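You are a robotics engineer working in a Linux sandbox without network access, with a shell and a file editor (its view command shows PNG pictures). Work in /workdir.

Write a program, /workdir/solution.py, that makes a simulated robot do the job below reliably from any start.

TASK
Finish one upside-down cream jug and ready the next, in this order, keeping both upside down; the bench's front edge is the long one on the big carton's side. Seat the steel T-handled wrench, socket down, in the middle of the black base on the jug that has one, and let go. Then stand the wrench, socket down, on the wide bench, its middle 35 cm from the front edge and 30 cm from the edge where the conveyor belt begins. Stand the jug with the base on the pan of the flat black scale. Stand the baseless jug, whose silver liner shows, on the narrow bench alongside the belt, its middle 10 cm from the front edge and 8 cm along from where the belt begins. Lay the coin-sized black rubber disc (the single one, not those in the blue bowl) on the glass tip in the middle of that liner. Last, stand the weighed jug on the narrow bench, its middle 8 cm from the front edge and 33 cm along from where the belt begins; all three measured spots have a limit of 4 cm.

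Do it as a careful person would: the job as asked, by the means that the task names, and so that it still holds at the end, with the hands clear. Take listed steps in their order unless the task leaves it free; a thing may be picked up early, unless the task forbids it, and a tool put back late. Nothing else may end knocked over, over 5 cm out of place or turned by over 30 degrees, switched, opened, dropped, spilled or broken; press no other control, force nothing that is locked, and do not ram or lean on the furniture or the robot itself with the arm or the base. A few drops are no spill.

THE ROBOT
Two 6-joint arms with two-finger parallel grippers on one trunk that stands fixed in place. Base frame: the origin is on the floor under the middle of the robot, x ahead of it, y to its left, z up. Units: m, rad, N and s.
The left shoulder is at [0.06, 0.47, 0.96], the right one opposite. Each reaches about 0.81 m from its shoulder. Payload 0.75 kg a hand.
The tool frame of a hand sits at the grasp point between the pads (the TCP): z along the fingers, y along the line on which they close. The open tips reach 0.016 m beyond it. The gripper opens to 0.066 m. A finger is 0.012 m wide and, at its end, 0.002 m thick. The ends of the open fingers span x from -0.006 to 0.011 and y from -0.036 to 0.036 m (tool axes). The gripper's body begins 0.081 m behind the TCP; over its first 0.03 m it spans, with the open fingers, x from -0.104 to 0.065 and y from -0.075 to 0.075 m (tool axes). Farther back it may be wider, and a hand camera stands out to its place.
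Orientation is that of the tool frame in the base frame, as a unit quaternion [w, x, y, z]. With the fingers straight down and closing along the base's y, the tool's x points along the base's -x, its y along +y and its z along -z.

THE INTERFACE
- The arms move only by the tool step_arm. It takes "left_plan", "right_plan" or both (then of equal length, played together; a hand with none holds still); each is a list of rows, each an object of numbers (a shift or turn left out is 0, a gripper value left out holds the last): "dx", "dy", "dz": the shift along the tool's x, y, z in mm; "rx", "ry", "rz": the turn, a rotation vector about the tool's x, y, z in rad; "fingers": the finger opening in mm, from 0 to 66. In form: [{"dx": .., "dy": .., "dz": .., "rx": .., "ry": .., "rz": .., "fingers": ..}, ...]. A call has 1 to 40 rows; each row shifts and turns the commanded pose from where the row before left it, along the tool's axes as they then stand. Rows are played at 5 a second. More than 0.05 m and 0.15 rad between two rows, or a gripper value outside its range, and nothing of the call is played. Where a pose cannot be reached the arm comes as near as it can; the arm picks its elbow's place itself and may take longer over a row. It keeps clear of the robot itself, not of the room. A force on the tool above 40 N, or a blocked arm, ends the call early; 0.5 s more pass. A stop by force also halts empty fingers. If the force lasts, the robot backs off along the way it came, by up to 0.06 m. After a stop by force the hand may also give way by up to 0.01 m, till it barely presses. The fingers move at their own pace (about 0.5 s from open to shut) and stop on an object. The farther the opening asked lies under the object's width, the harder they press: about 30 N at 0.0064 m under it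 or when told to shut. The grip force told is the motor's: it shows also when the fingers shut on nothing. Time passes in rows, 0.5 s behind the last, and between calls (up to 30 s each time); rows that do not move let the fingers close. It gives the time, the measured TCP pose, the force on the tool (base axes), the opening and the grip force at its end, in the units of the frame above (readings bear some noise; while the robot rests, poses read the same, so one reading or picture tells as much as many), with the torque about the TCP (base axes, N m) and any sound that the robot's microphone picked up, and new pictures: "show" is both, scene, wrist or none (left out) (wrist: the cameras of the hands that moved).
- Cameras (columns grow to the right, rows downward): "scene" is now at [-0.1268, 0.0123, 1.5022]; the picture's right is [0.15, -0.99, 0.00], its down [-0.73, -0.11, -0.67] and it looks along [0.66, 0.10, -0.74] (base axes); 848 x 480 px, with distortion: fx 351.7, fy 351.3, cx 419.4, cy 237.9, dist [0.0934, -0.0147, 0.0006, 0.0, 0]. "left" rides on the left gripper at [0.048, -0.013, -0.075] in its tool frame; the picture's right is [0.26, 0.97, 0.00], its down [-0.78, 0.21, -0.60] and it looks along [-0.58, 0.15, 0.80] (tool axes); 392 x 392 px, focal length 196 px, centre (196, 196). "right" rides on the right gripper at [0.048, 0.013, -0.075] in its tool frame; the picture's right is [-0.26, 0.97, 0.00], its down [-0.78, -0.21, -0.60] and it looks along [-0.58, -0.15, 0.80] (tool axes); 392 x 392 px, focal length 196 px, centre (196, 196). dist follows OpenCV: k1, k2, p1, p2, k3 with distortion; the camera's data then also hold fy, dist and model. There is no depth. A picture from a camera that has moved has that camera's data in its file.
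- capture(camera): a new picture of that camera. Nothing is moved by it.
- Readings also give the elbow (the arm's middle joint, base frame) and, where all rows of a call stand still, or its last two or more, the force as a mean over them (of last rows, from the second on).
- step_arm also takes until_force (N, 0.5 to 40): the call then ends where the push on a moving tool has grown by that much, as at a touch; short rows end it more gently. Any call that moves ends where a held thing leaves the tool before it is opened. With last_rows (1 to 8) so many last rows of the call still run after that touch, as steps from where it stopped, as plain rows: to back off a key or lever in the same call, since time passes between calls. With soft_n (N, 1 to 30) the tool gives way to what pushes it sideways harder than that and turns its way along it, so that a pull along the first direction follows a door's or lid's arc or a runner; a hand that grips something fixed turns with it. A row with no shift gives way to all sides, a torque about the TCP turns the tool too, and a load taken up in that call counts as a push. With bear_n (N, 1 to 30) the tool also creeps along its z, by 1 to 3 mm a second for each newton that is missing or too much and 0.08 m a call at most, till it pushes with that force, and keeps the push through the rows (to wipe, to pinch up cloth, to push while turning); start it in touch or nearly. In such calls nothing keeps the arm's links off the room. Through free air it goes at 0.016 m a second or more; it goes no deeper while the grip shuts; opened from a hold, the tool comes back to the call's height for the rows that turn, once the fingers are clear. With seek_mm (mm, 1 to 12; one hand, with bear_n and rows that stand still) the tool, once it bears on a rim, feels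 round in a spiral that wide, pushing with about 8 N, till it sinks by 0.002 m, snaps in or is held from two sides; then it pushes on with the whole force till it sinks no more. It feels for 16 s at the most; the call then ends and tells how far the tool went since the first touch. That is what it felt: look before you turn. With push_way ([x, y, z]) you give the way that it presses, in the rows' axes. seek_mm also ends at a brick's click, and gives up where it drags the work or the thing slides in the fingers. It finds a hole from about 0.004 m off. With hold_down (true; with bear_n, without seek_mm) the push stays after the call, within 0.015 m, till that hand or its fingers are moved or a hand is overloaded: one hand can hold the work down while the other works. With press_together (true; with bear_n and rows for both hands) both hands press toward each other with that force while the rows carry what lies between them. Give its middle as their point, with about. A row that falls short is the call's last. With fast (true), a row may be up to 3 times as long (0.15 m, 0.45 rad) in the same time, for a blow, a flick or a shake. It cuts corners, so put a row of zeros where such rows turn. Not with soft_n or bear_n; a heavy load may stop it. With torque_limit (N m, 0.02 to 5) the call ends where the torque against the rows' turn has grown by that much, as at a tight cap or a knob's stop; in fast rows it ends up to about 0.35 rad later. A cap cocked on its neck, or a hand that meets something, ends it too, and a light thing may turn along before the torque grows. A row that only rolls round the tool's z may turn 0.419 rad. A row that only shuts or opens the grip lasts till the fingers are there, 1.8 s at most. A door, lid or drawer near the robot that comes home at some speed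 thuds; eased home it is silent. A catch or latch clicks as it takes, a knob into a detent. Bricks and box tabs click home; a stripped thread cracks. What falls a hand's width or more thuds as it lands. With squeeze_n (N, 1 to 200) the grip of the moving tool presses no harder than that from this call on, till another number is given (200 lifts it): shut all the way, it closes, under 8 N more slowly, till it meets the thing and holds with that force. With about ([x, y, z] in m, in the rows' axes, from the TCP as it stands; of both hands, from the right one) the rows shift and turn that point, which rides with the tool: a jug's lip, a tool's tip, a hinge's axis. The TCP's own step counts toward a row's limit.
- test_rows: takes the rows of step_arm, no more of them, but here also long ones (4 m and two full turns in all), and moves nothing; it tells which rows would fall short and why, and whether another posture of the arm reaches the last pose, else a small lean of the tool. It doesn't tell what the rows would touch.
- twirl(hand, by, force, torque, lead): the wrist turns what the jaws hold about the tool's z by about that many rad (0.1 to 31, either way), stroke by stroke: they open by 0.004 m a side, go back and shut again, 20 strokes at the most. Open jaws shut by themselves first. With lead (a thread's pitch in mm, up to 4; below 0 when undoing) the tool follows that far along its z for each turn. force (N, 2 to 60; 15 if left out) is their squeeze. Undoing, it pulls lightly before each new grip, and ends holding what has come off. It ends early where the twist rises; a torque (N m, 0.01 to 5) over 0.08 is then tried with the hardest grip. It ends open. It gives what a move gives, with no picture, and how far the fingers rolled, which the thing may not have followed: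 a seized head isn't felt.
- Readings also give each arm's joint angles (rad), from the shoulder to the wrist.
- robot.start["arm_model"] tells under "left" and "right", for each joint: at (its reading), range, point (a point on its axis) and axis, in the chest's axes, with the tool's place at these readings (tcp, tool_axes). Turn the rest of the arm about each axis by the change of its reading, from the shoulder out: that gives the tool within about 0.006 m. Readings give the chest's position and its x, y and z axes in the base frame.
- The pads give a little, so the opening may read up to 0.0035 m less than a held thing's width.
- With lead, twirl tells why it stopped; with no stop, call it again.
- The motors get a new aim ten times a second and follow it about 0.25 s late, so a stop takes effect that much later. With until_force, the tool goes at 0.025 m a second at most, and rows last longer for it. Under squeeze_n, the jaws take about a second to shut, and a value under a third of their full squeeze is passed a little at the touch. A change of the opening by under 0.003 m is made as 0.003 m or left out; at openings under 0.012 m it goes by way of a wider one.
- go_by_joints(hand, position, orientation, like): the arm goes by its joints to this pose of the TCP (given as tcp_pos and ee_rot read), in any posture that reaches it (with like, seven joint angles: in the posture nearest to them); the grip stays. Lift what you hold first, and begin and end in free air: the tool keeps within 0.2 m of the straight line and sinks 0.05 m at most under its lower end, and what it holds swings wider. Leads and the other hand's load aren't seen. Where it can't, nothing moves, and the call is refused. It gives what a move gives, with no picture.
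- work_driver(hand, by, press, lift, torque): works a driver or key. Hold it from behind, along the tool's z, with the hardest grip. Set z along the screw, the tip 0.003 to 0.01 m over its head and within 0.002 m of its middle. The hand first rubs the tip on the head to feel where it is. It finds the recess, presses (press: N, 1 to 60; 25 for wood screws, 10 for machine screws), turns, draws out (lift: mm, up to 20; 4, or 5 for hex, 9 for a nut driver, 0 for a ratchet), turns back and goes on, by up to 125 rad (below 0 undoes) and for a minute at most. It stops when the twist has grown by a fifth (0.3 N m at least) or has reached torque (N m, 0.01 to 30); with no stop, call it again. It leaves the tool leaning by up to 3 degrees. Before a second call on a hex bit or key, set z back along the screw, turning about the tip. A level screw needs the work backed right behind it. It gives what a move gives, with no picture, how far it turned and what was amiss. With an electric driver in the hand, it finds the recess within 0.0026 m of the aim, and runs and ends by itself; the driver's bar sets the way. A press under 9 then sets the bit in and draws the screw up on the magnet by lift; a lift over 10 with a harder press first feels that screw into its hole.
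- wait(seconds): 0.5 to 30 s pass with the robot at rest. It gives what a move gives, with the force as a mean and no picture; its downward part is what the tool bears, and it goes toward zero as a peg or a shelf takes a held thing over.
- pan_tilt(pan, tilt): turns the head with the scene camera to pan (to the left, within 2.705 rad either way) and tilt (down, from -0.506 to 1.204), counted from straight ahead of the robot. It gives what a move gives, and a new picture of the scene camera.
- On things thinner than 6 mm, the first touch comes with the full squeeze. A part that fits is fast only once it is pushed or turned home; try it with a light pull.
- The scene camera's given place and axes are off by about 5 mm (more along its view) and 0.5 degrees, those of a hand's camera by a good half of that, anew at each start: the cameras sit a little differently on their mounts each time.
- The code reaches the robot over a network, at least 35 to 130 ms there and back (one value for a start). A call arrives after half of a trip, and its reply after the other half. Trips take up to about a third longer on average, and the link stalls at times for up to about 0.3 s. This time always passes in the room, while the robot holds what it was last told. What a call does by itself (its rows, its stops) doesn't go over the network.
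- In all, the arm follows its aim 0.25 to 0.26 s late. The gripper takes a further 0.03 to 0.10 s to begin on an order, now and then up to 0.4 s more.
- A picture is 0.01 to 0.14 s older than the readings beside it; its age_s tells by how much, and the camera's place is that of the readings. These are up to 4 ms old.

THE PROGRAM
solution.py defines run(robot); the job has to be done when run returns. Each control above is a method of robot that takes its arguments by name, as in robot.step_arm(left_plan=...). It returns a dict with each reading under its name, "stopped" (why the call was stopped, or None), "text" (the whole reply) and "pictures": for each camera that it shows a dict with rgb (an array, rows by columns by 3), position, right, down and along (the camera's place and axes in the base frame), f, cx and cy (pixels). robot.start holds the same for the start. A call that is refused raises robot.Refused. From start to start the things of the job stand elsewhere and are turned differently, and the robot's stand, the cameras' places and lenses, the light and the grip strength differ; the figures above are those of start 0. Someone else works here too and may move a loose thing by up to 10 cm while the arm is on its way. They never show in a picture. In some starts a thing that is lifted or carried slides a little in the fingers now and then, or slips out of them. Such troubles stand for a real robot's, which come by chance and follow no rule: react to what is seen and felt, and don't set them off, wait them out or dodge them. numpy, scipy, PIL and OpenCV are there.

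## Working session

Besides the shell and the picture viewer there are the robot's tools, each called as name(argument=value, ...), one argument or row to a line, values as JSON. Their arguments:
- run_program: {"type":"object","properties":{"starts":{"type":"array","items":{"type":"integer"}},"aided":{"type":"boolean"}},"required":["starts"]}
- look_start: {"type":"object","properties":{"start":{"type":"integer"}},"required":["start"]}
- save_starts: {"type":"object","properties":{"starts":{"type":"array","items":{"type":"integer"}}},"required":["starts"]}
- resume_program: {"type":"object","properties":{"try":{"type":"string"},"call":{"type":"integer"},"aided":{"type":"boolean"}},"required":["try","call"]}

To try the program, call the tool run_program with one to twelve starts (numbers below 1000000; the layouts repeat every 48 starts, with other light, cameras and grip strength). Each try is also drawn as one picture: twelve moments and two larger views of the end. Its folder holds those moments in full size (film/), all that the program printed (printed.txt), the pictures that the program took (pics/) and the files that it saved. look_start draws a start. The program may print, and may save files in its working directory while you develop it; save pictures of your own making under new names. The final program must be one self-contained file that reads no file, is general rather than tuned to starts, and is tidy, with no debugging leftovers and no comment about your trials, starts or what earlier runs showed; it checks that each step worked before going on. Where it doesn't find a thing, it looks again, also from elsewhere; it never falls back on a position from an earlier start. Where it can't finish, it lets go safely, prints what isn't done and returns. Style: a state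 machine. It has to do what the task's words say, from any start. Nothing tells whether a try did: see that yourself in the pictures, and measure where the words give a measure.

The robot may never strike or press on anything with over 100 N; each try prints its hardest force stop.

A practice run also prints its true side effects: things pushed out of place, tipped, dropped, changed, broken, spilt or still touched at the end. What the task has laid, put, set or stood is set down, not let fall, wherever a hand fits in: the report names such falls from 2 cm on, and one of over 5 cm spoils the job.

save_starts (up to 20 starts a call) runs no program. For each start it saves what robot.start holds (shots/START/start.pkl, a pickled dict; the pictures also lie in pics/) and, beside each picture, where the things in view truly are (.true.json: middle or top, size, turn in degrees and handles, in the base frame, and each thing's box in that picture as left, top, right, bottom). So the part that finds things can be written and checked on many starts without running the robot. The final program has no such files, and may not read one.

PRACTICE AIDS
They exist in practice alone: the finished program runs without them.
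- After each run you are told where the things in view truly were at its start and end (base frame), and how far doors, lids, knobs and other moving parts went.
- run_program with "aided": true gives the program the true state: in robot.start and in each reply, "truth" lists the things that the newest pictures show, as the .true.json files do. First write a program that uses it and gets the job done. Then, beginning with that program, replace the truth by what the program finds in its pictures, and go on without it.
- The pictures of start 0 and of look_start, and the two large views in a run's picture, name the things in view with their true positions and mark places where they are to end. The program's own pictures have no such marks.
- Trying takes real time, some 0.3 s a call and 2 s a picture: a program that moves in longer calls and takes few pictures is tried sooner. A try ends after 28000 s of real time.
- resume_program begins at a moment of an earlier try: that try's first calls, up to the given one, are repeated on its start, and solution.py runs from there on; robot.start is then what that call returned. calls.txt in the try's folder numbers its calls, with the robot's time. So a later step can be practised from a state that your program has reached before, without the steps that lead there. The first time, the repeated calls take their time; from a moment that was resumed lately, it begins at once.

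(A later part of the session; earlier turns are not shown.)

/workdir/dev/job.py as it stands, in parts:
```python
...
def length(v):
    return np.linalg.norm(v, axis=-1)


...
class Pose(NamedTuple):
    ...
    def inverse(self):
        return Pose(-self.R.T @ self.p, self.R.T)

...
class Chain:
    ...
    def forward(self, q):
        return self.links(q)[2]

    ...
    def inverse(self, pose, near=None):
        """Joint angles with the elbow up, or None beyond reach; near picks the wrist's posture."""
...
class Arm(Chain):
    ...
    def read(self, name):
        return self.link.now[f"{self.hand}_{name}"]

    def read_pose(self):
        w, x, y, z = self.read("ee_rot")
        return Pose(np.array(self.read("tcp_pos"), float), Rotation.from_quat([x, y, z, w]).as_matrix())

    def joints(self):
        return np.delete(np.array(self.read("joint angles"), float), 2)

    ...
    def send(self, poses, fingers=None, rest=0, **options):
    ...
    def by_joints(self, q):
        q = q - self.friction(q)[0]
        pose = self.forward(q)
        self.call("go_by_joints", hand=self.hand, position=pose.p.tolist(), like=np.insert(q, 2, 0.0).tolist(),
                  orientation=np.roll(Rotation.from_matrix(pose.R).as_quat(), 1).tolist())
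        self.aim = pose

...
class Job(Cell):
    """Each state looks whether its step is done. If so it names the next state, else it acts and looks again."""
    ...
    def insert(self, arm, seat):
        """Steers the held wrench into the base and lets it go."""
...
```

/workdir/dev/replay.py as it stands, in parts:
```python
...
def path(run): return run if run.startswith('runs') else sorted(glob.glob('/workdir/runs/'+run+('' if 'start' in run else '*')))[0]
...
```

```bash
cd /workdir && cat py build.sh dev/stub.py dev/rec.py; echo ------; cat /tmp/m.py; ls runs | tail -20
```

```text
#!/bin/bash
cd /workdir; PYTHONPATH=$PYTHONPATH:/workdir/dev exec python3 "$@"
#!/bin/bash
cd /workdir && cat src/p*.py > dev/job.py
import sys, os, time, traceback
sys.path.insert(0,'/workdir/dev')
import importlib, job, rec, draw
import numpy as np, cv2
from job import *
def instrument(R):
    np.set_printoptions(linewidth=200,suppress=True,precision=1)
    os.makedirs('ov',exist_ok=True)
    NAMES={'BasedJug':'based vacuum jug','BaselessJug':'baseless vacuum jug','Wrench':'socket wrench','Disc':'rubber tip guard'}
    depth=[0]; cnt=[0]; STATE=[""]
    def log(tag,view,shape,seen,near):
        n=type(shape).__name__; hand=view.rgb.shape[1]<500
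        print(f'  #{R.n} {tag} {"H" if hand else "S"} {n}', 'NONE near' if not seen else f'{seen.share:.2f}/{seen.count}',(seen.pose if seen else near).p*1000,'' if not seen else f'yaw {np.degrees(seen.pose.yaw()):.1f} tilt {np.degrees(seen.pose.tilt()[:2])} d {(seen.pose.put(shape.top*UP)-near.put(shape.top*UP))*1000}')
        if hand and n!='Fingers':
            R.note('see',n=R.n,how=tag,shape=n,cam=tuple(view.pose),free=np.packbits(view.free),near=tuple(near),seen=seen and (tuple(seen.pose),seen.share,seen.count),state=STATE[0])
        if n!='Bench' or not seen:
            cnt[0]+=1; cv2.imwrite(f'ov/{R.n:03d}_{cnt[0]:03d}_{n}.jpg',draw.overlay(view,[(shape,seen.pose if seen else near)],2))
    f0,fit0=job.find,job.fit
    def find(view,shape,near,*a,**k):
        depth[0]+=1; s=f0(view,shape,near,*a,**k); depth[0]-=1; log('find',view,shape,s,near); return s
    def fit(view,shape,pose,*a,**k):
        s=fit0(view,shape,pose,*a,**k)
        if not depth[0] and len(k.get('reaches',()))!=8: log('fit',view,shape,s,pose)
        return s
    fh0=job.find_held
    def find_held(view,shape,tool,last):
        depth[0]+=1; s=fh0(view,shape,tool,last); depth[0]-=1; log('held',view,shape,s,last); return s
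    fr0=job.find_resting
    def find_resting(view,shape,seat):
        depth[0]+=1; s=fr0(view,shape,seat); depth[0]-=1; log('rest',view,shape,s,seat); return s
    job.find,job.fit,job.find_held,job.find_resting=find,fit,find_held,find_resting
    def axis(t): return upright(t['centre'],np.radians(t['yaw'])).put(np.array([-.025,0,-.121]))
    def true_miss(name,under):
        try:
            a=rec.thing(R.truth,NAMES[type(SHAPES[name]).__name__]); b=rec.thing(R.truth,NAMES[type(SHAPES[under]).__name__])
            d=np.array(a['centre'])-axis(b); d[2]=a['centre'][2]-a['size'][2]/2-b['foot_top_z'][0]-SHAPES[under].SEAT
            return f"true {d*1000} t{a['tilt']} dyaw {wrap(a['yaw']-b['yaw']-45,90)}"
        except Exception as e: return 'true ?'

    def truth(only=None):
        out=[]
        for t in R.truth or []:
            if t['name'] in (NAMES.values() if only is None else [NAMES[type(SHAPES[only]).__name__]]) and 'centre' in t and t['centre'][0]<.8: out.append(f"{t['name'][:8]} {np.array(t['centre'])*1000} y{t['yaw']:.0f} t{t['tilt']} z{t['foot_top_z'][0]}")
        return '; '.join(out)
    def trace(cls,name,show=None):
        f=getattr(cls,name)
        def g(self,*a,**k):
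            t=time.process_time(); n=R.n
            if show is None: STATE[0]=name; print(f'#{R.n} {name} t={R.last.get("clock")}',truth() if name in Job.STEPS else '')
            r=f(self,*a,**k)
            if show: print(f'  #{n}-{R.n} {name}',show(self,a,r),f'cpu {time.process_time()-t:.1f}')
            return r
        setattr(cls,name,g)
    for s in list(Job.STEPS)+['let_go']: trace(Job,s)
    def choice(s,a,r):
        if not r: return None
        arm,h,g=r; T=s.things[a[0]]@h.tool
        return f'{arm.hand} z {T.R[:,2].round(2).tolist()} p {T.p*1000} q {np.degrees(arm.solve(T))} dyaw {np.degrees(wrap(g.yaw()-s.things[a[0]].yaw())):.0f} q {np.degrees(arm.solve(g@h.tool))}'
    trace(Cell,'choose',choice)
    trace(Job,'compare',lambda s,a,r:f'est {r[0].R@r[1].p*1000} {np.degrees(turn_of(r[1].R))} '+true_miss(a[0].load.name,JUG_OF[a[0].load.name]))
    trace(Job,'is_seated',lambda s,a,r:f'{r} '+true_miss(a[0],JUG_OF[a[0]]))
    trace(Cell,'straddle_disc',lambda s,a,r:f'{(r@a[1].tool).local(a[0].tool().p)*1000}')
    ff0=job.find_fingers
    def find_fingers(p,*a):
        depth[0]+=1; s=ff0(p,*a); depth[0]-=1; print(f'  #{R.n} fingers {len(p)} {s.share:.2f} {s.pose.p*1000}'); return s
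    job.find_fingers=find_fingers
    call0=Arm.call
    def call(s,n,**k):
        try: return call0(s,n,**k)
        except Trouble as t: print(f'  #{R.n} STOP stretch {s.stretch(s.joints()):.3f}',str(t)[:150]); raise
    Arm.call=call
    trace(Cell,'take',lambda s,a,r:f'w {a[0].width()*1000:.1f} off {a[0].offset*1000} skew {np.degrees(turn_of(a[0].skew))} held-nominal {(a[2].tool@a[0].load.pose).put(a[2].tool.p)*1000-a[2].tool.p*1000}')
    trace(Cell,'check_load',lambda s,a,r:f'w {a[0].width()*1000:.1f} '+truth(a[0].load.name))
    trace(Arm,'touch_down',lambda s,a,r:f'{r} lag {(s.read_pose().p-s.aim.p)*1000} F {s.read("wrist_force")}')
    trace(Arm,'by_joints',lambda s,a,r:f'{np.degrees(a[0])} {np.degrees(s.joints())} t {R.last["clock"]}')
    trace(Cell,'calibrate',lambda s,a,r:a[0].mount.p*1000)
def run(robot):
    sys.stdout=open('out.txt','w',buffering=1)
    import shutil; shutil.copy('/workdir/dev/job.py','job.py')
    R=rec.Rec(robot); instrument(R)
    try: job.run(R)
    except Exception: traceback.print_exc(file=sys.stdout)
    print('calls',R.n,'clock',R.last.get('clock'))
    sys.stdout=sys.__stdout__
    print(''.join(l for l in open('out.txt') if l[0] not in ' #')[-700:])
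import pickle, cv2, numpy as np, time, copy
def pack(r):
    r=dict(r); r.pop('text',None) if len(r.get('text',''))>3000 else None
    P={}
    for k,c in r.get('pictures',{}).items():
        c=dict(c); c['rgb']=cv2.imencode('.png',c['rgb'],[cv2.IMWRITE_PNG_COMPRESSION,1])[1]; P[k]=c
    r['pictures']=P
    return r
def unpack(r):
    for c in r.get('pictures',{}).values():
        if c['rgb'].ndim<3: c['rgb']=cv2.imdecode(c['rgb'],cv2.IMREAD_COLOR)
    return r
class Rec:
    def __init__(s,robot):
        s.robot=robot; s.start=robot.start; s.Refused=robot.Refused; s.f=open('log.pkl','wb'); s.n=0
        s.last=robot.start; s.truth=robot.start.get('truth')
        pickle.dump(('start',{},pack(robot.start)),s.f)
    def __getattr__(s,name):
        def call(**kw):
            try: r=getattr(s.robot,name)(**kw)
            except s.Refused as e:
                s.note('refused',n=s.n,name=name,kw=kw,why=str(e)); print(f'  #{s.n} REFUSED {name} {e}'); raise
            s.n+=1; s.last=r
            if 'truth' in r: s.truth=r['truth']
            pickle.dump((name,kw,pack(r)),s.f); s.f.flush()
            return r
        return call
    def note(s,tag,**kw):
        pickle.dump(('note',dict(tag=tag,**kw),{}),s.f); s.f.flush()
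def load(path,notes=False):
    import os
    if os.path.isdir(path): path+='/log.pkl'
    out=[]
    with open(path,'rb') as f:
        while True:
            try: n,k,r=pickle.load(f)
            except EOFError: break
            if n=='note' and not notes: continue
            out.append((n,k,unpack(r)))
    return out
def thing(truth,name,near=None):
    T=[t for t in truth if t['name']==name]
    if near is not None: T.sort(key=lambda t:np.linalg.norm(np.array(t.get('centre',t.get('top')))[:len(near)]-near))
    return T[0] if T else None
def restore(J,m):
    S=pickle.load(open('/workdir/dev/state.pkl','rb'))
    def back(x): return getattr(m,x[0])(*[back(v) for v in x[1]]) if isinstance(x,tuple) and isinstance(x[0],str) else x
    for h,d in S['arms'].items():
        for n,v in d.items(): setattr(J.arms[h],n,back(v))
    J.things={n:back(p) for n,p in S['things'].items()}; J.bench=back(S['bench'])
------
from moves import *
M=[m for r in ('024_start4','024_start2','024_start12','019_start1','019_start4') for m in moves(r)]
for j in range(6):
    d=np.abs(np.array([(m['q']-m['q0'])[j] for m in M])*1e3).round().astype(int); print(j,np.bincount(d[d<16]))
# end lag by size of the last monotone stretch of command
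for j in (0,3,4,2,5):
    for lo,hi in ((3,8),(8,16),(16,40),(40,100),(100,3000)):
        out=[]
        for sg in (1,-1):
            v=[(m['q']-m['c'][-1])[j]*1e3 for m in M if m['g']<20 and lo<=sg*(m['c'][-1]-m['c'][0])[j]*1e3<hi and np.all(sg*np.diff(m['c'][:,j])[-3:]>-5e-4) and abs(m['q'][4])>.4]
            out.append('%+d n%3d %5.1f +- %.1f'%(sg,len(v),np.mean(v),np.std(v)) if v else '')
        print(j,lo,hi,*out)
012_start8
012_start9
013_start4
014_start4
015_start4
016_start4
017_start1
017_start4
018_start1
019_start0
019_start1
019_start2
019_start4
020_start2
021_start4
022_start4
023_start4
024_start12
024_start2
024_start4
```

```bash
cd /workdir && cat dev/state.py dev/moves.py dev/fl.py dev/lg.py dev/mo.py dev/ed.py dev/replay.py
```

```text
import sys,pickle,io,contextlib
from replay import *
run,stop=sys.argv[1],int(sys.argv[2]); S={}
def plain(x):
    if hasattr(x,'_fields'): return (type(x).__name__,[plain(v) for v in x])
    return x
def hook(m,J,F):
    f=m.Arm.send
    def send(a,*p,**k):
        if F.n==stop and not S:
            S.update(arms={h:{n:plain(getattr(b,n)) for n in ('aim','sag','skew','mount','offset','load')} for h,b in J.arms.items()},things={n:plain(p) for n,p in J.things.items()},bench=plain(J.bench)); raise End
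        return f(a,*p,**k)
    m.Arm.send=send
with contextlib.redirect_stdout(io.StringIO()): replay(run,stop+5,hook=hook)
pickle.dump(S,open('/workdir/dev/state.pkl','wb')); print(S['arms']['left']['sag'],S['arms']['right']['sag'])
"""per-call joint moves from a run's log: start q, commanded start/end, end q"""
import sys; sys.path.insert(0,'/workdir/dev')
from job import *; import rec,glob
np.set_printoptions(suppress=True,precision=1,linewidth=220)
def pose(r,h):
    w,x,y,z=r[h+'_ee_rot']; return Pose(np.array(r[h+'_tcp_pos']),Rotation.from_quat([x,y,z,w]).as_matrix())
def moves(run):
    L=rec.load('/workdir/runs/'+run); aim={h:pose(L[0][2],h) for h in SIDE}; out=[]
    for n,(nm,k,r) in enumerate(L[1:],1):
        for h in SIDE:
            C=Chain(h); q0=np.delete(L[n-1][2][h+'_joint angles'],2); A=[aim[h]]
            if nm=='go_by_joints' and k['hand']==h:
                w,x,y,z=k['orientation']; aim[h]=Pose(np.array(k['position']),Rotation.from_quat([x,y,z,w]).as_matrix()); continue
            elif nm=='step_arm' and h+'_plan' in k:
                for w in k[h+'_plan']: aim[h]=aim[h]@Pose(np.array([w.get(a,0) for a in('dx','dy','dz')])/1000,turn([w.get(a,0) for a in('rx','ry','rz')])); A.append(aim[h])
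            else: continue
            if r['stopped'] or 'out of reach' in r.get('text',''): aim[h]=pose(r,h); continue
            q=np.delete(r[h+'_joint angles'],2); c=[C.inverse(a,q) for a in A]
            if any(x is None for x in c): continue
            out.append(dict(n=n,h=h,q0=q0,q=q,c=np.array(c),w=r[h+'_gripper_width'],g=r[h+'_grip_force'],p=pose(r,h).p,t=r['clock'],F=np.array(r[h+'_wrist_force'])))
    return out
if __name__=='__main__':
    for m in moves(sys.argv[1]):
        if int(sys.argv[2])<=m['n']<=int(sys.argv[3]):
            print(m['n'],len(m['c'])-1,' | '.join('%6.1f %5.1f %5.1f'%((m['c'][-1]-m['c'][0])[j]*1e3,(m['q']-m['q0'])[j]*1e3,(m['q']-m['c'][-1])[j]*1e3) for j in range(6)))
import sys; sys.path.insert(0,'/workdir/dev')
import rec,numpy as np
from job import *
np.set_printoptions(linewidth=220,suppress=True,precision=1)
L=rec.load('/workdir/runs/'+sys.argv[1]); h=sys.argv[2]
for i in range(int(sys.argv[3]),int(sys.argv[4])+1):
    n,k,r=L[i]; rows=k.get(h+'_plan',[]); q=np.delete(np.array(r[h+'_joint angles']),2)
    tot=np.sum([[x.get(c,0) for c in('dx','dy','dz')] for x in rows],0) if rows else ''
    print(i,n[:4],len(rows),tot,'p',np.array(r[h+'_tcp_pos'])*1000,'q',np.degrees(q),'F',np.array(r[h+'_wrist_force']),'T',r[h+'_ft_torque'],'w',r[h+'_gripper_width'],(r.get('stopped')or'')[11:18])
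import sys,glob,re
run=sorted(glob.glob('/workdir/runs/'+sys.argv[1]+('' if 'start' in sys.argv[1] else '*')))[0]
a,b=(int(x) for x in (sys.argv[2:4] or (0,9999))); pat=sys.argv[4] if len(sys.argv)>4 else ' S | cpu nothing'
n=0
for l in open(run+'/out.txt'):
    m=re.match(r'\s*#(\d+)(?:-(\d+))?',l)
    if m: n=int(m.group(2) or m.group(1))
    if a<=n<=b and not re.search(pat,l):
        l=re.sub(r' cpu .*| \(right hand\)| \(left hand\)|; the commanded pose.*','',l.rstrip()); l=re.sub(r'(\d)\.(?=[ \]])',r'\1',l); l=re.sub(r'\[ +','[',re.sub(r'(?<=\S) +',' ',l)).replace(' ]',']').replace(' t0 z0.72;',';')
        print(l[:210])
import sys,glob,cv2; sys.path.insert(0,'/workdir/dev')
from mont import mont
cols,scale=int(sys.argv[1]),float(sys.argv[2]); ims=[]
for a in sys.argv[3:]:
    if 'start' in a: run=a; continue
    n=''.join(c for c in a if c.isdigit()); sh=a[len(n):]
    f=sorted(glob.glob(f'/workdir/runs/{run}/ov/{int(n):03d}_*{sh}*.jpg'))[-1]
    ims.append(cv2.imread(f))
h=min(i.shape[0] for i in ims); ims=[i[:h] for i in ims]
import numpy as np
while len(ims)%cols: ims.append(ims[0]*0)
im=np.vstack([np.hstack(ims[i:i+cols]) for i in range(0,len(ims),cols)])
cv2.imwrite('/workdir/view/a.png',cv2.resize(im,None,fx=scale,fy=scale,interpolation=cv2.INTER_AREA))
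def sub(f,a,b,n=1):
    f=f if '/' in f else __import__('glob').glob(f'/workdir/src/p{f}*.py')[0]
    s=open(f).read(); assert s.count(a)>=1,(f,a); open(f,'w').write(s.replace(a,b) if n==0 else s.replace(a,b,n))
def cut(f,a,b,new):
    f=f if '/' in f else __import__('glob').glob(f'/workdir/src/p{f}*.py')[0]
    s=open(f).read(); i=s.index(a); j=s.index(b,i) if b else len(s); open(f,'w').write(s[:i]+new+s[j:])
import sys,glob,os,importlib.util; sys.path.insert(0,'/workdir/dev')
import rec, numpy as np
np.set_printoptions(linewidth=200,suppress=True,precision=3)
class End(BaseException): pass
class Fake:
    class Refused(Exception): pass
    def __init__(s,L,stop): s.L=L; s.n=0; s.start=L[0][2]; s.stop=stop
    def __getattr__(s,name):
        def call(**kw):
            if s.n>=min(s.stop,len(s.L)-1): raise End
            if name=='go_by_joints' and (s.L[s.n+1][0]!=name or np.abs(np.subtract(kw['position'],s.L[s.n+1][1]['position'])).max()>1e-6): raise s.Refused('replayed')
            s.n+=1; assert s.L[s.n][0]==name,(s.n,name,s.L[s.n][0]); return s.L[s.n][2]
        return call
def path(run): return run if run.startswith('runs') else sorted(glob.glob('/workdir/runs/'+run+('' if 'start' in run else '*')))[0]
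def module(run,own=True):
    f=path(run)+'/job.py' if own else '/workdir/dev/job.py'
    sp=importlib.util.spec_from_file_location('jobm',f); m=importlib.util.module_from_spec(sp); sp.loader.exec_module(m); return m
def replay(run,stop,m=None,hook=None):
    m=m or module(run); L=rec.load(path(run)); F=Fake(L,stop); J=m.Job(F)
    if hook: hook(m,J,F)
    try: J.run()
    except End: pass
    return m,J,F
```

```bash
cd /workdir && ./py /tmp/m.py
```

```text
0 [446  47 119  18  24  20   9  19   4   8   9   3   8   2   5   3]
1 [302  44 139  18  24  13  10  12   3  13   6   5   6   2   8   2]
2 [191  55 157  34  28  38  11  33  10  13  11  14  18   3   8   2]
3 [335  27 110  42  27  32  10  31   7  18  10   4  16   6  13   7]
4 [246  24  87  26  20  22  10  35  14  22  12  18  11   3  19   3]
5 [338  28  87  33  27  40   9  29  10  15  17  10  17   3  11   7]
0 3 8 +1 n  9  -1.8 +- 2.4 -1 n 20   2.6 +- 2.4
0 8 16 +1 n 15  -2.8 +- 2.6 -1 n 16   2.2 +- 3.2
0 16 40 +1 n 15  -1.1 +- 2.6 -1 n 15   1.8 +- 6.8
0 40 100 +1 n 13  -2.1 +- 2.4 -1 n  9   1.4 +- 2.0
0 100 3000 +1 n 73  -5.0 +- 8.1 -1 n104 -11.0 +- 16.9
3 3 8 +1 n 25   0.4 +- 9.0 -1 n 15   2.7 +- 4.3
3 8 16 +1 n 20   6.4 +- 14.6 -1 n 14   4.4 +- 9.4
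3 16 40 +1 n 13   2.6 +- 11.1 -1 n 17   3.0 +- 9.0
3 40 100 +1 n 23   3.6 +- 10.8 -1 n 25   3.9 +- 7.2
3 100 3000 +1 n 65   9.1 +- 17.7 -1 n 62   8.7 +- 12.2
4 3 8 +1 n  1   5.7 +- 0.0 -1 n  5   2.2 +- 4.1
4 8 16 +1 n 10  -1.5 +- 4.9 -1 n  7   8.3 +- 3.0
4 16 40 +1 n  8  -4.1 +- 2.9 -1 n 18   5.7 +- 4.0
4 40 100 +1 n 38  -1.2 +- 5.4 -1 n 34   6.9 +- 4.8
4 100 3000 +1 n117  -2.6 +- 5.0 -1 n 84   7.4 +- 5.2
2 3 8 +1 n 13  -5.6 +- 6.1 -1 n  9   2.2 +- 8.0
2 8 16 +1 n 11  -4.1 +- 5.6 -1 n  6   2.6 +- 5.0
2 16 40 +1 n 16  -6.7 +- 5.1 -1 n 20   9.3 +- 4.7
2 40 100 +1 n 25  -6.2 +- 4.4 -1 n 27   8.8 +- 9.8
2 100 3000 +1 n109  -1.9 +- 5.5 -1 n 94   9.0 +- 8.7
5 3 8 +1 n 21  -2.7 +- 3.1 -1 n 21   1.6 +- 7.3
5 8 16 +1 n 25  -3.0 +- 7.2 -1 n 19   1.7 +- 7.6
5 16 40 +1 n 10  -1.3 +- 3.5 -1 n 12  -2.8 +- 8.6
5 40 100 +1 n 12  -7.6 +- 10.4 -1 n 17  -3.5 +- 10.5
5 100 3000 +1 n 76  -7.6 +- 9.8 -1 n 96  -9.0 +- 15.0
```

```bash
cd /workdir && python3 dev/lg.py 024_start4 180 230 ' S |fingers'
```

```text
  #180 find H Disc 0.99/89 [379 -210.1 721.4] yaw 0.2 tilt [-1.5 -1.4] d [-0.1 0.2 0.3]
  #185 find H Disc 0.93/84 [378.8 -209.9 721.7] yaw 0.2 tilt [-1.6 -1.4] d [-0.2 0.2 0.3]
  #169-185 straddle_disc [-0.2 -0.1 -0.2]
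  #164-186 take w 23.3 off [2.9 8.4 1.8] skew [-1.2 1.8 0.5] held-nominal [0 -0.1 1]
  #188 held H Disc 0.93/66 [378.8 -209.7 751.8] yaw 0.4 tilt [-2.1 0.8] d [-0 0.2 -0.6]
  #187-188 check_load w 23.3 rubber t [380 -210 753] y-91 t2 z0.749
  #190 held H Disc 0.93/66 [387.1 -110.6 1100.6] yaw -16.2 tilt [6.4 -5.8] d [0 0 0]
  #190-190 check_load w 23.3 rubber t [390 -116 1099] y-107 t9 z1.093
  #190 find H BaselessJug 0.86/94 [422.2 -31.9 724.9] yaw -169.7 tilt [0.1 -0.9] d [-0.7 3.4 3.1]
  #189-190 compare est [-29.1 -78.2 153.4] [7.6 -2.6 5.9] true [-31.9 -79.3 152] t9 dyaw 11.0
  #192 held H Disc 0.86/61 [416.1 -32.5 991.3] yaw -21.8 tilt [-0.2 -0.4] d [-0 0 0]
  #192-192 check_load w 23.3 rubber t [420 -39 991] y-113 t2 z0.986
  #192 find H BaselessJug 0.92/145 [415.6 -28.3 724.4] yaw -169.7 tilt [0.6 0.2] d [0.3 1.8 0.2]
  #191-192 compare est [-0.2 -1.8 43.9] [-0 -0.4 0] true [-1.9 -2.3 44] t2 dyaw 5.0
  #195 held H Disc 0.68/48 [416.8 -31.4 959.6] yaw -21.6 tilt [0.3 -0.1] d [-0 0 0]
  #195-195 check_load w 23.3 rubber t [421 -38 959] y-113 t1 z0.954
  #195 find H BaselessJug 0.76/76 [416.3 -29.2 724.5] yaw -169.7 tilt [0.2 0.1] d [0.3 0.5 0.1]
  #194-195 compare est [0.2 -1.2 12.2] [0.3 -0 0.2] true [-0.9 -1.3 12] t1 dyaw 5.0
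  #197 held H Disc 0.70/50 [417.1 -31.5 959.8] yaw -22.0 tilt [-3.7 -0.1] d [-0.8 -0.5 1.4]
  #197-197 check_load w 23.3 rubber t [422 -37 958] y-113 t1 z0.954
  #197 find H BaselessJug 0.75/74 [416.1 -29.3 724.2] yaw -169.7 tilt [0.2 0.1] d [0 -0.1 -0.3]
  #196-197 compare est [0.5 -1.2 12.6] [-3.4 -1.4 -0.2] true [0.1 -0.3 11] t1 dyaw 5.0
  #199 held H Disc 0.72/51 [415.8 -27.8 960.7] yaw -22.0 tilt [2.5 -0.2] d [0 -0.1 -0.3]
  #199-199 check_load w 23.3 rubber t [421 -34 958] y-113 t4 z0.953
  #199 find H BaselessJug 0.82/80 [416.8 -29.5 724.7] yaw -169.7 tilt [0.2 -0.1] d [0 -0.1 0.5]
  #198-199 compare est [-0.8 2.6 13] [2.4 0.8 -0.1] true [-0.9 2.7 11] t4 dyaw 5.0
  #201 held H Disc 0.66/47 [416.3 -32.1 958.4] yaw -21.9 tilt [-0.1 -0] d [-0 -0 -0]
  #201-201 check_load w 23.3 rubber t [421 -38 957] y-113 t1 z0.952
  #201 find H BaselessJug 0.69/68 [416.2 -28.8 724.2] yaw -169.7 tilt [0.3 0.1] d [0.1 0.2 -0.5]
  #200-201 compare est [-0.4 -2 11.2] [-0.1 -0.1 -0] true [-0.9 -1.3 10] t1 dyaw 5.0
  #203 held H Disc 0.70/50 [417.6 -30 959.2] yaw -21.9 tilt [-0 -0.1] d [-0 -0 -0]
  #203-203 check_load w 23.3 rubber t [423 -36 957] y-113 t1 z0.953
  #203 find H BaselessJug 0.77/74 [416.5 -29.1 724.2] yaw -169.7 tilt [0.3 0.1] d [0.1 -0 0.1]
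  #202-203 compare est [0.7 0.2 11.9] [0 -0.1 -0] true [1.1 0.7 10] t1 dyaw 5.0
  #206 held H Disc 0.57/39 [424.5 -21.3 945.5] yaw -21.4 tilt [-13.2 -1.2] d [7.4 7.5 -5]
  #206-206 check_load w 23.3 rubber t [422 -34 953] y-114 t18 z0.944
  #206 find H BaselessJug 0.73/59 [416.1 -28.9 724.1] yaw -169.7 tilt [0.1 0.3] d [0.7 0.7 -0.2]
  #205-206 compare est [-0.4 1.2 3.4] [0.7 0.1 -0] true [0.1 2.7 6] t18 dyaw 4.0
#210 lay_disc t=396.5 socket w [654 333 756] y-105; based va [548 -151 859] y77 t0 z0.738; baseless [398 -44 841] y-163; rubber t [423 -34 953] y-113 t24 z0.943
  #211 find H BaselessJug 0.88/147 [416 -28.3 724.8] yaw -169.7 tilt [0.6 0] d [-1.4 -1.2 0.7]
  #211 rest H Disc 0.51/37 [417 -31 951.4] yaw -21.9 tilt [3 -2.2] d [0.8 -0.4 3.6]
  #215 find H BaselessJug 0.81/127 [412.7 -26.4 724.8] yaw -169.7 tilt [0.9 0.7] d [-0.8 0.3 -0.1]
  #215 rest H Disc 0.57/27 [414.7 -28.8 951.7] yaw -21.9 tilt [0.6 -1.5] d [-1.9 3 4.3]
  #210-215 is_seated False true [1.1 2.7 6] t24 dyaw 5.0
  #218-218 choose left z [0.56, 0.0, -0.83] p [691.7 359.9 737.7] q [11 56.9 67.7 -9.6 22.1 21] dyaw -45 q [56.5 33.8 65.7 -5.2 47 15.9]
  #220 find H Disc NONE near [700.6 366.2 723.1]
Trouble while laying the disc on the glass tip: the disc is not where it was.
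#220 let_go t=422.8
#222 lay_disc t=427.0 socket w [592 311 756] y-103; based va [548 -151 859] y77 t0 z0.738; baseless [398 -44 841] y-163; rubber t [423 -34 953] y-113 t24 z0.943
  #222-222 is_seated False true [1.1 2.7 6] t24 dyaw 5.0
  #224-224 choose left z [0.42, -0.11, -0.9] p [628.7 338.8 737.8] q [11.6 49.7 79.6 9.1 26 -8.2] dyaw -30 q [55.9 40.7 50.6 -2.3 63.5 13.7]
  #226 find H Disc NONE near [634.9 345.1 723.1]
Trouble while laying the disc on the glass tip: the disc is not where it was.
#226 let_go t=438.9
#228 lay_disc t=443.1 socket w [592 311 756] y-103; based va [548 -151 859] y77 t0 z0.738; baseless [398 -44 841] y-163; rubber t [423 -34 953] y-113 t24 z0.943
  #228-228 is_seated False true [1.1 2.7 6] t24 dyaw 5.0
  #230-230 choose left z [0.42, -0.11, -0.9] p [628.9 338.5 737.8] q [11.7 49.7 79.5 9 26.1 -8.2] dyaw -30 q [55.9 40.9 50.3 -2.3 63.7 13.7]
```

```bash
cd /workdir && cat > dev/exp_step.py <<'EOF'
import sys; sys.path.insert(0,'/workdir/dev')
from job import *; import job, rec
def run(robot):
    sys.stdout=open('out.txt','w',buffering=1)
    np.set_printoptions(linewidth=250,suppress=True,precision=1)
    R=rec.Rec(robot); J=Job(R); a=J.arms['right']
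    a.by_joints(a.joints()-np.array([0,.03,0,0,0,0]))
    c=a.inverse(a.aim,a.joints()); print(np.degrees(c))
    for j in (0,3,4,2,1):
        q0=a.joints(); p0=a.read_pose().p; e=np.eye(6)[j]; Jv=(a.forward(q0+1e-4*e).p-a.forward(q0).p)/1e-4
        print('joint',j,'lever',Jv*1000)
        st=0.001 if j in (0,3,4) else 0.002 if j==2 else 0.003
        for sg,n in ((-1,14),(1,24),(-1,10)):
            out=[];side=[]
            for k in range(n):
                c=c+sg*st*e; a.send([a.forward(c)])
                d=a.read_pose().p-p0; out.append(d@Jv/(Jv@Jv)*1000); side.append(length(d-Jv*(d@Jv)/(Jv@Jv))*1000)
            print(sg,np.array(out),'side',np.round(max(side),1),'dq',(a.joints()-q0)*1000)
    sys.stdout=sys.__stdout__; print(open('out.txt').read())
EOF
cp dev/exp_step.py solution.py
```

```text
(no output)
```

resume_program(
  try="024_start4",
  call=192,
  aided=true,
)

```text
start 4: the program ran to its end; ended at 576 s after 241 calls; force stops 0; side effects: tip guard is still touched; picture: runs/025_start4/film.png
truly, at the start (base frame, m): socket wrench middle [0.388, -0.288, 0.756], turned -136.0 degrees; jug base middle [0.378, -0.122, 0.96], turned 78.0 degrees; based vacuum jug middle [0.383, -0.098, 0.841], turned 78.0 degrees; baseless vacuum jug middle [0.454, 0.11, 0.841], turned 180.0 degrees; rubber tip guard middle [0.38, -0.21, 0.724], turned -90.0 degrees; glass tip of the liner top [0.479, 0.11, 0.943], turned 60.0 degrees; jug base middle [0.459, -0.45, 0.896], turned -52.0 degrees; jug base middle [0.461, -0.45, 0.878], turned 80.0 degrees; jug base middle [0.461, -0.45, 0.86], turned -171.0 degrees; jug base middle [0.46, -0.45, 0.842], turned 35.0 degrees; jug lid middle [0.379, -0.119, 0.729], turned to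 0.0 degrees (shut 0.0, open 70.0); jug base middle [0.461, -0.45, 0.824], turned 156.0 degrees; jug base middle [0.46, -0.45, 0.806], turned 62.0 degrees; jug lid middle [0.476, 0.11, 0.729], turned to 0.0 degrees (shut 0.0, open 70.0)
truly, at the end (base frame, m): socket wrench middle [0.654, 0.333, 0.756], turned -105.0 degrees; jug base middle [0.542, -0.175, 0.978], turned 77.0 degrees; end bench top [0.73, 0.8, 0.72], turned -90.0 degrees; based vacuum jug middle [0.548, -0.151, 0.859], turned 77.0 degrees; baseless vacuum jug middle [0.398, -0.044, 0.841], turned -163.0 degrees; rubber tip guard middle [0.419, -0.039, 0.99], turned -113.0 degrees; glass tip of the liner top [0.422, -0.037, 0.943], turned 77.0 degrees; jug lid middle [0.419, -0.038, 0.729], turned to 0.0 degrees (shut 0.0, open 70.0); jug lid middle [0.543, -0.172, 0.747], turned to 0.0 degrees (shut 0.0, open 70.0); kitchen scale middle [0.55, -0.2, 0.729], turned 0.0 degrees; kitchen scale tare button middle [0.605, -0.286, 0.739], slid to -0.0 (shut 0.0, open 0.002); jug base middle [0.459, -0.45, 0.896], turned -52.0 degrees; jug base middle [0.461, -0.45, 0.878], turned 80.0 degrees; jug base middle [0.461, -0.45, 0.86], turned -171.0 degrees; jug base middle [0.46, -0.45, 0.842], turned 35.0 degrees
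truly, parts that move: jug lid turns from 0 (shut) to 70 (open) degrees: 0 at the start, 0 to 0 on the way, 0 at the end; jug lid turns from 0 (shut) to 70 (open) degrees: 0 at the start, 0 to 0 on the way, 0 at the end; jug lid turns from 0 (shut) to 70 (open) degrees: 0 at the start, 0 to 0 on the way, 0 at the end; mains switch turns from 0 (shut) to 90 (open) degrees: 90 at the start, 90 to 90 on the way, 90 at the end; speed dial turns from -110 (shut) to 110 (open) degrees: 0 at the start, 0 to 0 on the way, 0 at the end; jug lid turns from 0 (shut) to 70 (open) degrees: 0 at the start, 0 to 0 on the way, 0 at the end; jug lid turns from 0 (shut) to 70 (open) degrees: 0 at the start, 0 to 0 on the way, 0 at the end; jug lid turns from 0 (shut) to 70 (open) degrees: 0 at the start, 0 to 0 on the way, 0 at the end
[51.6 25.3 63.5 -2.1 66.9 -1.9]
joint 0 lever [-438.9  356.4    0. ]
-1 [  0.1   0.3  -1.4  -1.7  -3.1  -3.2  -3.9  -5.8  -5.8  -7.1  -8.9  -8.9 -12.  -12.5] side 1.9 dq [-14.  -5.   5.   1.  -4.  -6.]
1 [-12.6 -12.6 -12.5 -12.4 -10.  -10.   -8.   -6.6  -6.5  -3.2  -2.7  -2.6  -2.1  -1.5   1.5   1.8   2.7   3.3   4.3   5.    6.2   8.1   9.8   9.9] side 3.5 dq [12. -9.  3. -6. -2.  3.]
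-1 [10.  10.4 10.4 10.3  7.8  7.6  6.   4.5  5.1  4. ] side 4.3 dq [  3. -11.   5.   0.  -6.  -2.]
joint 3 lever [-144.4  113.5   -7. ]
-1 [ -0.3  -4.8  -5.2  -6.6  -7.3  -7.3  -7.2  -7.5 -14.7 -14.8 -15.1 -14.9 -15.4 -15.2] side 0.9 dq [-2. -1.  2. -9.  2.  0.]
1 [-15.7 -16.2 -17.6 -18.  -18.  -17.3 -17.3 -17.6 -17.6 -17.6 -17.2 -17.2 -16.8 -16.   -3.8  -3.6  -3.6  -3.6  -3.2  -1.3  -1.   -0.7   0.5   0.5] side 1.9 dq [-2. -5.  2.  5.  2.  0.]
-1 [ 0.8  1.3  1.3  1.3  1.3  1.3  1.3 -0.2 -0.3 -0.7] side 2.6 dq [-2. -5.  0.  7.  2.  0.]
joint 4 lever [-112.4 -146.1  -76.7]
-1 [ -1.2  -4.2  -5.5  -5.8  -6.1  -5.5  -5.7  -6.6  -6.6 -15.5 -15.1 -15.  -15.4 -14.9] side 2.2 dq [  0.   0.   0.  -7. -12.   0.]
1 [-16.7 -15.2 -14.5 -10.4  -9.9  -3.3  -4.4  -4.3  -4.3  -4.3  -4.3   1.4   1.    0.8   0.   -0.3  -0.3   0.   -0.   -0.7  -0.7  -0.5   4.9   5.9] side 2.8 dq [ 0. -1. -2. -4. 11.  0.]
-1 [ 6.1  6.9  7.2  7.2  6.9  6.9  0.1  0.   0.3 -1.1] side 1.9 dq [-1. -1.  0. -7.  2.  0.]
joint 2 lever [-115.2 -145.5 -376.6]
-1 [ -0.1  -4.7  -4.7  -6.1  -8.5  -8.4 -11.6 -12.2 -15.7 -17.  -17.5 -18.2 -22.2 -21.5] side 1.6 dq [  1.   0. -21.  -4.  -4.   0.]
1 [-22.  -22.5 -19.8 -15.1 -12.1 -12.1 -12.3 -10.8  -8.8  -9.4  -9.6 -10.7  -6.2  -1.5  -1.    0.8   0.8   6.4   9.6   9.7   9.9  12.   16.7  15.8] side 1.7 dq [ 1.  0. 17.  3. -2.  0.]
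-1 [15.7 15.4 15.3 10.9  7.3  7.7  7.6  7.7  6.9  2.8] side 1.1 dq [0. 0. 5. 1. 0. 0.]
joint 1 lever [  33.7   42.6 -562.9]
-1 [ -1.8  -2.1  -2.2  -3.1  -3.3  -3.7  -4.   -4.5  -5.9  -5.9  -6.4  -6.8 -14.5 -18.4] side 1.7 dq [  1. -16.  -7.  -1.  -4.   0.]
1 [-16.8 -15.8 -16.3 -16.5 -16.8 -20.  -20.6 -21.1 -20.9 -18.6 -17.7 -17.1 -17.1 -14.1 -11.8 -10.8  -6.   -1.5  -1.7  -1.6   6.9   7.9  11.1  11.7] side 2.0 dq [ 1. 12. -3.  2. -2.  0.]
-1 [11.9 11.5 10.  10.3 10.7 10.8 11.8 12.  12.  14.1] side 2.4 dq [ 1. 15. -5.  0. -5.  0.]
```

```bash
cd /workdir && python3 dev/lg.py 024_start12 20 110 ' S |fingers|held H|find H|check_load' | cut -c1-190; echo; ./py dev/fl.py 024_start12 right 50 66
```

```text
  #22-23 compare est [38 -22.1 60.1] [-2.4 -3 -6.6] true [36.2 -26.5 53] t4 dyaw -5.0
  #25-26 compare est [0.2 -3 11.5] [-0.2 -0.4 0.2] true [0.2 -4.5 11] t2 dyaw 1.0
  #27-28 compare est [-1.9 -1.9 13.7] [0.1 0.4 0.1] true [-1.8 -3.5 14] t2 dyaw 1.0
  #29-30 compare est [-0.2 -0.2 14.2] [-0.1 0.3 -0.2] true [0.2 -1.5 14] t2 dyaw 1.0
  #31-32 compare est [0.7 0.5 3.8] [0.1 -0.1 0] true [1.2 -1.5 4] t2 dyaw 1.0
  #32-35 touch_down True lag [1.8 1 -11.5] F [17.0, 15.2, 5.2]
#39 seat_wrench t=70.8 socket w [429 -173 1000] y-147 t0 z0.964; based va [433 -148 841] y78; baseless [492 97 841] y-4; rubber t [430 -260 724] y-90 t0 z0.72
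  #40 rest H Wrench 0.86/283 [432.4 -178.9 963.9] yaw 37.8 tilt [-2.3 -0.4] d [0.8 2.4 -0.4]
  #39-40 is_seated True true [1.2 -0.5 0] t0 dyaw 0.0
#40 stand_wrench t=71.7 socket w [429 -173 1000] y-147 t0 z0.964; based va [433 -148 841] y78; baseless [492 97 841] y-4; rubber t [430 -260 724] y-90 t0 z0.72
  #42-42 choose left z [0.45, -0.82, -0.36] p [485.2 -144 1029.3] q [53.3 47.9 45.1 22 19.8 69.5] dyaw 60 q [13.7 54.4 85.2 23.7 -30.1 76.9]
  #43-44 by_joints [54.6 16.4 100.6 -13.2 -12.7 101.8] [55 16.2 100.6 -14.8 -12.2 102.9] t 83.5
  #47-48 by_joints [54.1 33.8 68.3 6.9 10 86.9] [54.3 32.5 68.8 7.2 9.7 86.4] t 88.2
  #42-55 take w 7.0 off [1.9 2 -7.7] skew [0.8 -0.2 0.9] held-nominal [-0 0.5 0.5]
  #56 STOP stretch 0.576 the left arm was stopped: stopped in row 5: the force on the tool passed its limit at 40 N (the readings are from after the stop); the com
  #57 STOP stretch 0.576 the left arm was stopped: stopped in row 6: the force on the tool passed its limit at 40 N (the readings are from after the stop); the com
  #58 STOP stretch 0.575 the left arm was stopped: stopped in row 7: the force on the tool passed its limit at 40 N (the readings are from after the stop); the com
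  #59 STOP stretch 0.578 the left arm was stopped: stopped in row 9: the force on the tool passed its limit at 40 N (the readings are from after the stop); the com
Trouble while standing the wrench on the wide bench: the left arm was stopped: stopped in row 9: the force on the tool passed its limit at 40 N (the readings are from after the stop)
#59 let_go t=104.8
  #59-63 touch_down True lag [1.6 -1.7 -16.9] F [17.9, -20.4, 0.2]
#69 stand_wrench t=119.5 socket w [423 -169 1008] y-141 t16 z0.947; based va [433 -148 841] y79; baseless [492 97 841] y-4; rubber t [430 -260 724] y-90 t0 z0.72
  #69-70 by_joints [48.8 17.7 85.5 71.3 11.9 13.5] [49.1 20.4 85 67.1 12.3 17.7] t 120.5
  #72-72 choose left z [0.49, -0.79, -0.36] p [385.1 -202.8 1029.3] q [66.2 47.8 45.8 -24.3 18.7 -63.2] dyaw 30 q [15.9 55.6 83 -23.5 -29.8 -72.8]
  #73-74 by_joints [60.8 14.6 100.1 15.2 -11.4 -100.9] [60.6 13.9 100.3 14.9 -11 -101] t 134.4
Trouble while standing the wrench on the wide bench: the wrench is not where it was.
#76 let_go t=136.5
#78 stand_wrench t=140.7 socket w [423 -169 1008] y-141 t16 z0.947; based va [433 -148 841] y79; baseless [492 97 841] y-4; rubber t [430 -260 724] y-90 t0 z0.72
  #79-80 by_joints [43.3 -1.4 107.2 11.4 14.7 -79.3] [43.5 -0.5 107.6 9.9 14.5 -77.8] t 143.1
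  #82-82 choose left z [0.49, -0.79, -0.36] p [385.3 -203 1029.3] q [66.2 47.8 45.6 -24.3 18.8 -63.2] dyaw 30 q [15.9 55.6 83 -23.5 -29.8 -72.8]
  #83-84 by_joints [60.9 14.7 100 15.4 -11.7 -101.3] [60.7 13.8 100.3 15 -11.7 -101.1] t 157.8
Trouble while standing the wrench on the wide bench: the wrench is not where it was.
#86 let_go t=159.8
#88 stand_wrench t=164.0 socket w [423 -169 1008] y-141 t16 z0.947; based va [433 -148 841] y79; baseless [492 97 841] y-4; rubber t [430 -260 724] y-90 t0 z0.72
  #89-90 by_joints [45.1 -1 107.5 13.4 12.1 -82.6] [45.4 0 107.8 12.7 11.9 -81.9] t 166.6
  #92-92 choose left z [0.49, -0.79, -0.36] p [478.8 -145.2 1029.3] q [54.8 47 46.3 10.5 19.1 79.7] dyaw 60 q [14.4 55.1 82.8 31.7 -28.9 68.6]
  #93-94 by_joints [56.3 15.4 103 -2.9 -13 90.8] [56 14.3 102.6 -3.7 -12.7 91.5] t 180.2
Trouble while standing the wrench on the wide bench: the wrench is not where it was.
#96 let_go t=182.3
#98 stand_wrench t=186.5 socket w [423 -169 1008] y-141 t16 z0.947; based va [433 -148 841] y79; baseless [492 97 841] y-4; rubber t [430 -260 724] y-90 t0 z0.72
  #99-100 by_joints [38.1 -1.9 109.4 -2.4 15.8 64.3] [38.4 -0.8 109.7 -2.1 15.4 64.1] t 189.2
  #102-102 choose left z [0.49, -0.79, -0.36] p [385.2 -202.9 1029.3] q [66.2 47.8 45.7 -24.3 18.7 -63.2] dyaw 30 q [15.9 55.6 83 -23.5 -29.8 -72.8]
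  #103-104 by_joints [60.8 14.6 100.1 15.3 -11.5 -101.1] [60.5 13.8 100.1 13.8 -10.9 -99.6] t 202.1
Trouble while standing the wrench on the wide bench: the wrench is not where it was.
#106 let_go t=204.1
#108 stand_wrench t=208.3 socket w [423 -169 1008] y-141 t16 z0.947; based va [433 -148 841] y79; baseless [492 97 841] y-4; rubber t [430 -260 724] y-90 t0 z0.72
  #109-110 by_joints [44.9 -1 107.2 12.4 12.2 -81.4] [45 0.2 107.4 11.2 12.1 -80.3] t 210.8

50 step 0  p [ 278.5 -523.8 1148.6] q [-13.7 -26.   98.2  -0.2 102.9 -14.1] F [ 6.7 -1.1  2.4] T [-0.09, -0.17, -0.06] w 0.066 
51 step 0  p [ 278.4 -523.8 1148.6] q [-13.7 -26.   98.2  -0.2 102.9 -14.1] F [ 5.2 -0.7  2. ] T [-0.07, -0.15, -0.04] w 0.066 
52 step 0  p [ 278.3 -523.8 1148.6] q [-13.7 -26.   98.2  -0.2 102.9 -14.1] F [ 4.4 -0.2  2.5] T [-0.09, -0.14, -0.08] w 0.066 
53 step 0  p [ 278.1 -524.  1148.6] q [-13.8 -26.1  98.2  -0.1 102.9 -14.1] F [ 4.6 -0.7  2.5] T [-0.08, -0.09, -0.05] w 0.066 
54 step 0  p [ 278.  -524.  1148.6] q [-13.8 -26.1  98.2  -0.1 102.9 -14.1] F [ 4.  -0.9  0.5] T [-0.07, -0.11, -0.06] w 0.066 
55 step 0  p [ 277.9 -524.  1148.7] q [-13.8 -26.1  98.2  -0.1 102.9 -14.1] F [ 4.3 -1.2  1. ] T [-0.09, -0.09, -0.04] w 0.066 
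56 step 0  p [ 277.8 -524.  1148.8] q [-13.8 -26.1  98.2  -0.1 102.9 -14.2] F [-1.2  1.6 -3.2] T [-0.12, -0.26, 0.0] w 0.066 row 5 (
57 step 0  p [ 277.8 -524.  1148.9] q [-13.8 -26.1  98.2  -0.1 102.9 -14.2] F [-1.5  1.  -3.7] T [-0.12, -0.23, -0.03] w 0.066 row 6 (
58 step 0  p [ 277.8 -524.  1149. ] q [-13.8 -26.1  98.2  -0.1 102.9 -14.2] F [-2.4  0.7 -2.2] T [-0.1, -0.22, -0.04] w 0.066 row 7 (
59 step 0  p [ 277.8 -524.  1149. ] q [-13.8 -26.1  98.1  -0.1 103.  -14.2] F [-1.3  0.9 -1.5] T [-0.13, -0.18, -0.03] w 0.066 row 9 (
60 step 0  p [ 277.8 -524.1 1149.1] q [-13.8 -26.1  98.1  -0.1 103.  -14.2] F [-1.3  0.4 -1.7] T [-0.11, -0.17, -0.03] w 0.066 
61 step 0  p [ 277.8 -524.1 1149.1] q [-13.8 -26.1  98.1  -0.1 103.  -14.2] F [-1.3  1.  -1.9] T [-0.08, -0.14, -0.02] w 0.066 
62 step 0  p [ 277.8 -524.1 1149.1] q [-13.8 -26.1  98.1  -0.1 103.  -14.2] F [-1.8  0.3 -1. ] T [-0.08, -0.14, -0.06] w 0.066 
63 step 0  p [ 277.8 -524.1 1149.1] q [-13.8 -26.1  98.1  -0.1 103.  -14.2] F [-0.7  1.3 -1.7] T [-0.05, -0.12, 0.0] w 0.066 
64 step 0  p [ 277.8 -524.1 1149.1] q [-13.8 -26.1  98.1  -0.1 103.  -14.2] F [-1.   0.8 -0.6] T [-0.05, -0.1, -0.05] w 0.066 
65 step 0  p [ 277.8 -524.1 1149.1] q [-13.8 -26.1  98.1  -0.1 103.  -14.2] F [-1.1  0.3 -1.3] T [-0.07, -0.11, -0.04] w 0.066 
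66 step 0  p [ 277.8 -523.9 1149.3] q [-13.8 -26.1  98.1  -0.1 103.  -14.2] F [-1.3  0.7 -0.1] T [-0.07, -0.06, -0.02] w 0.066 
```

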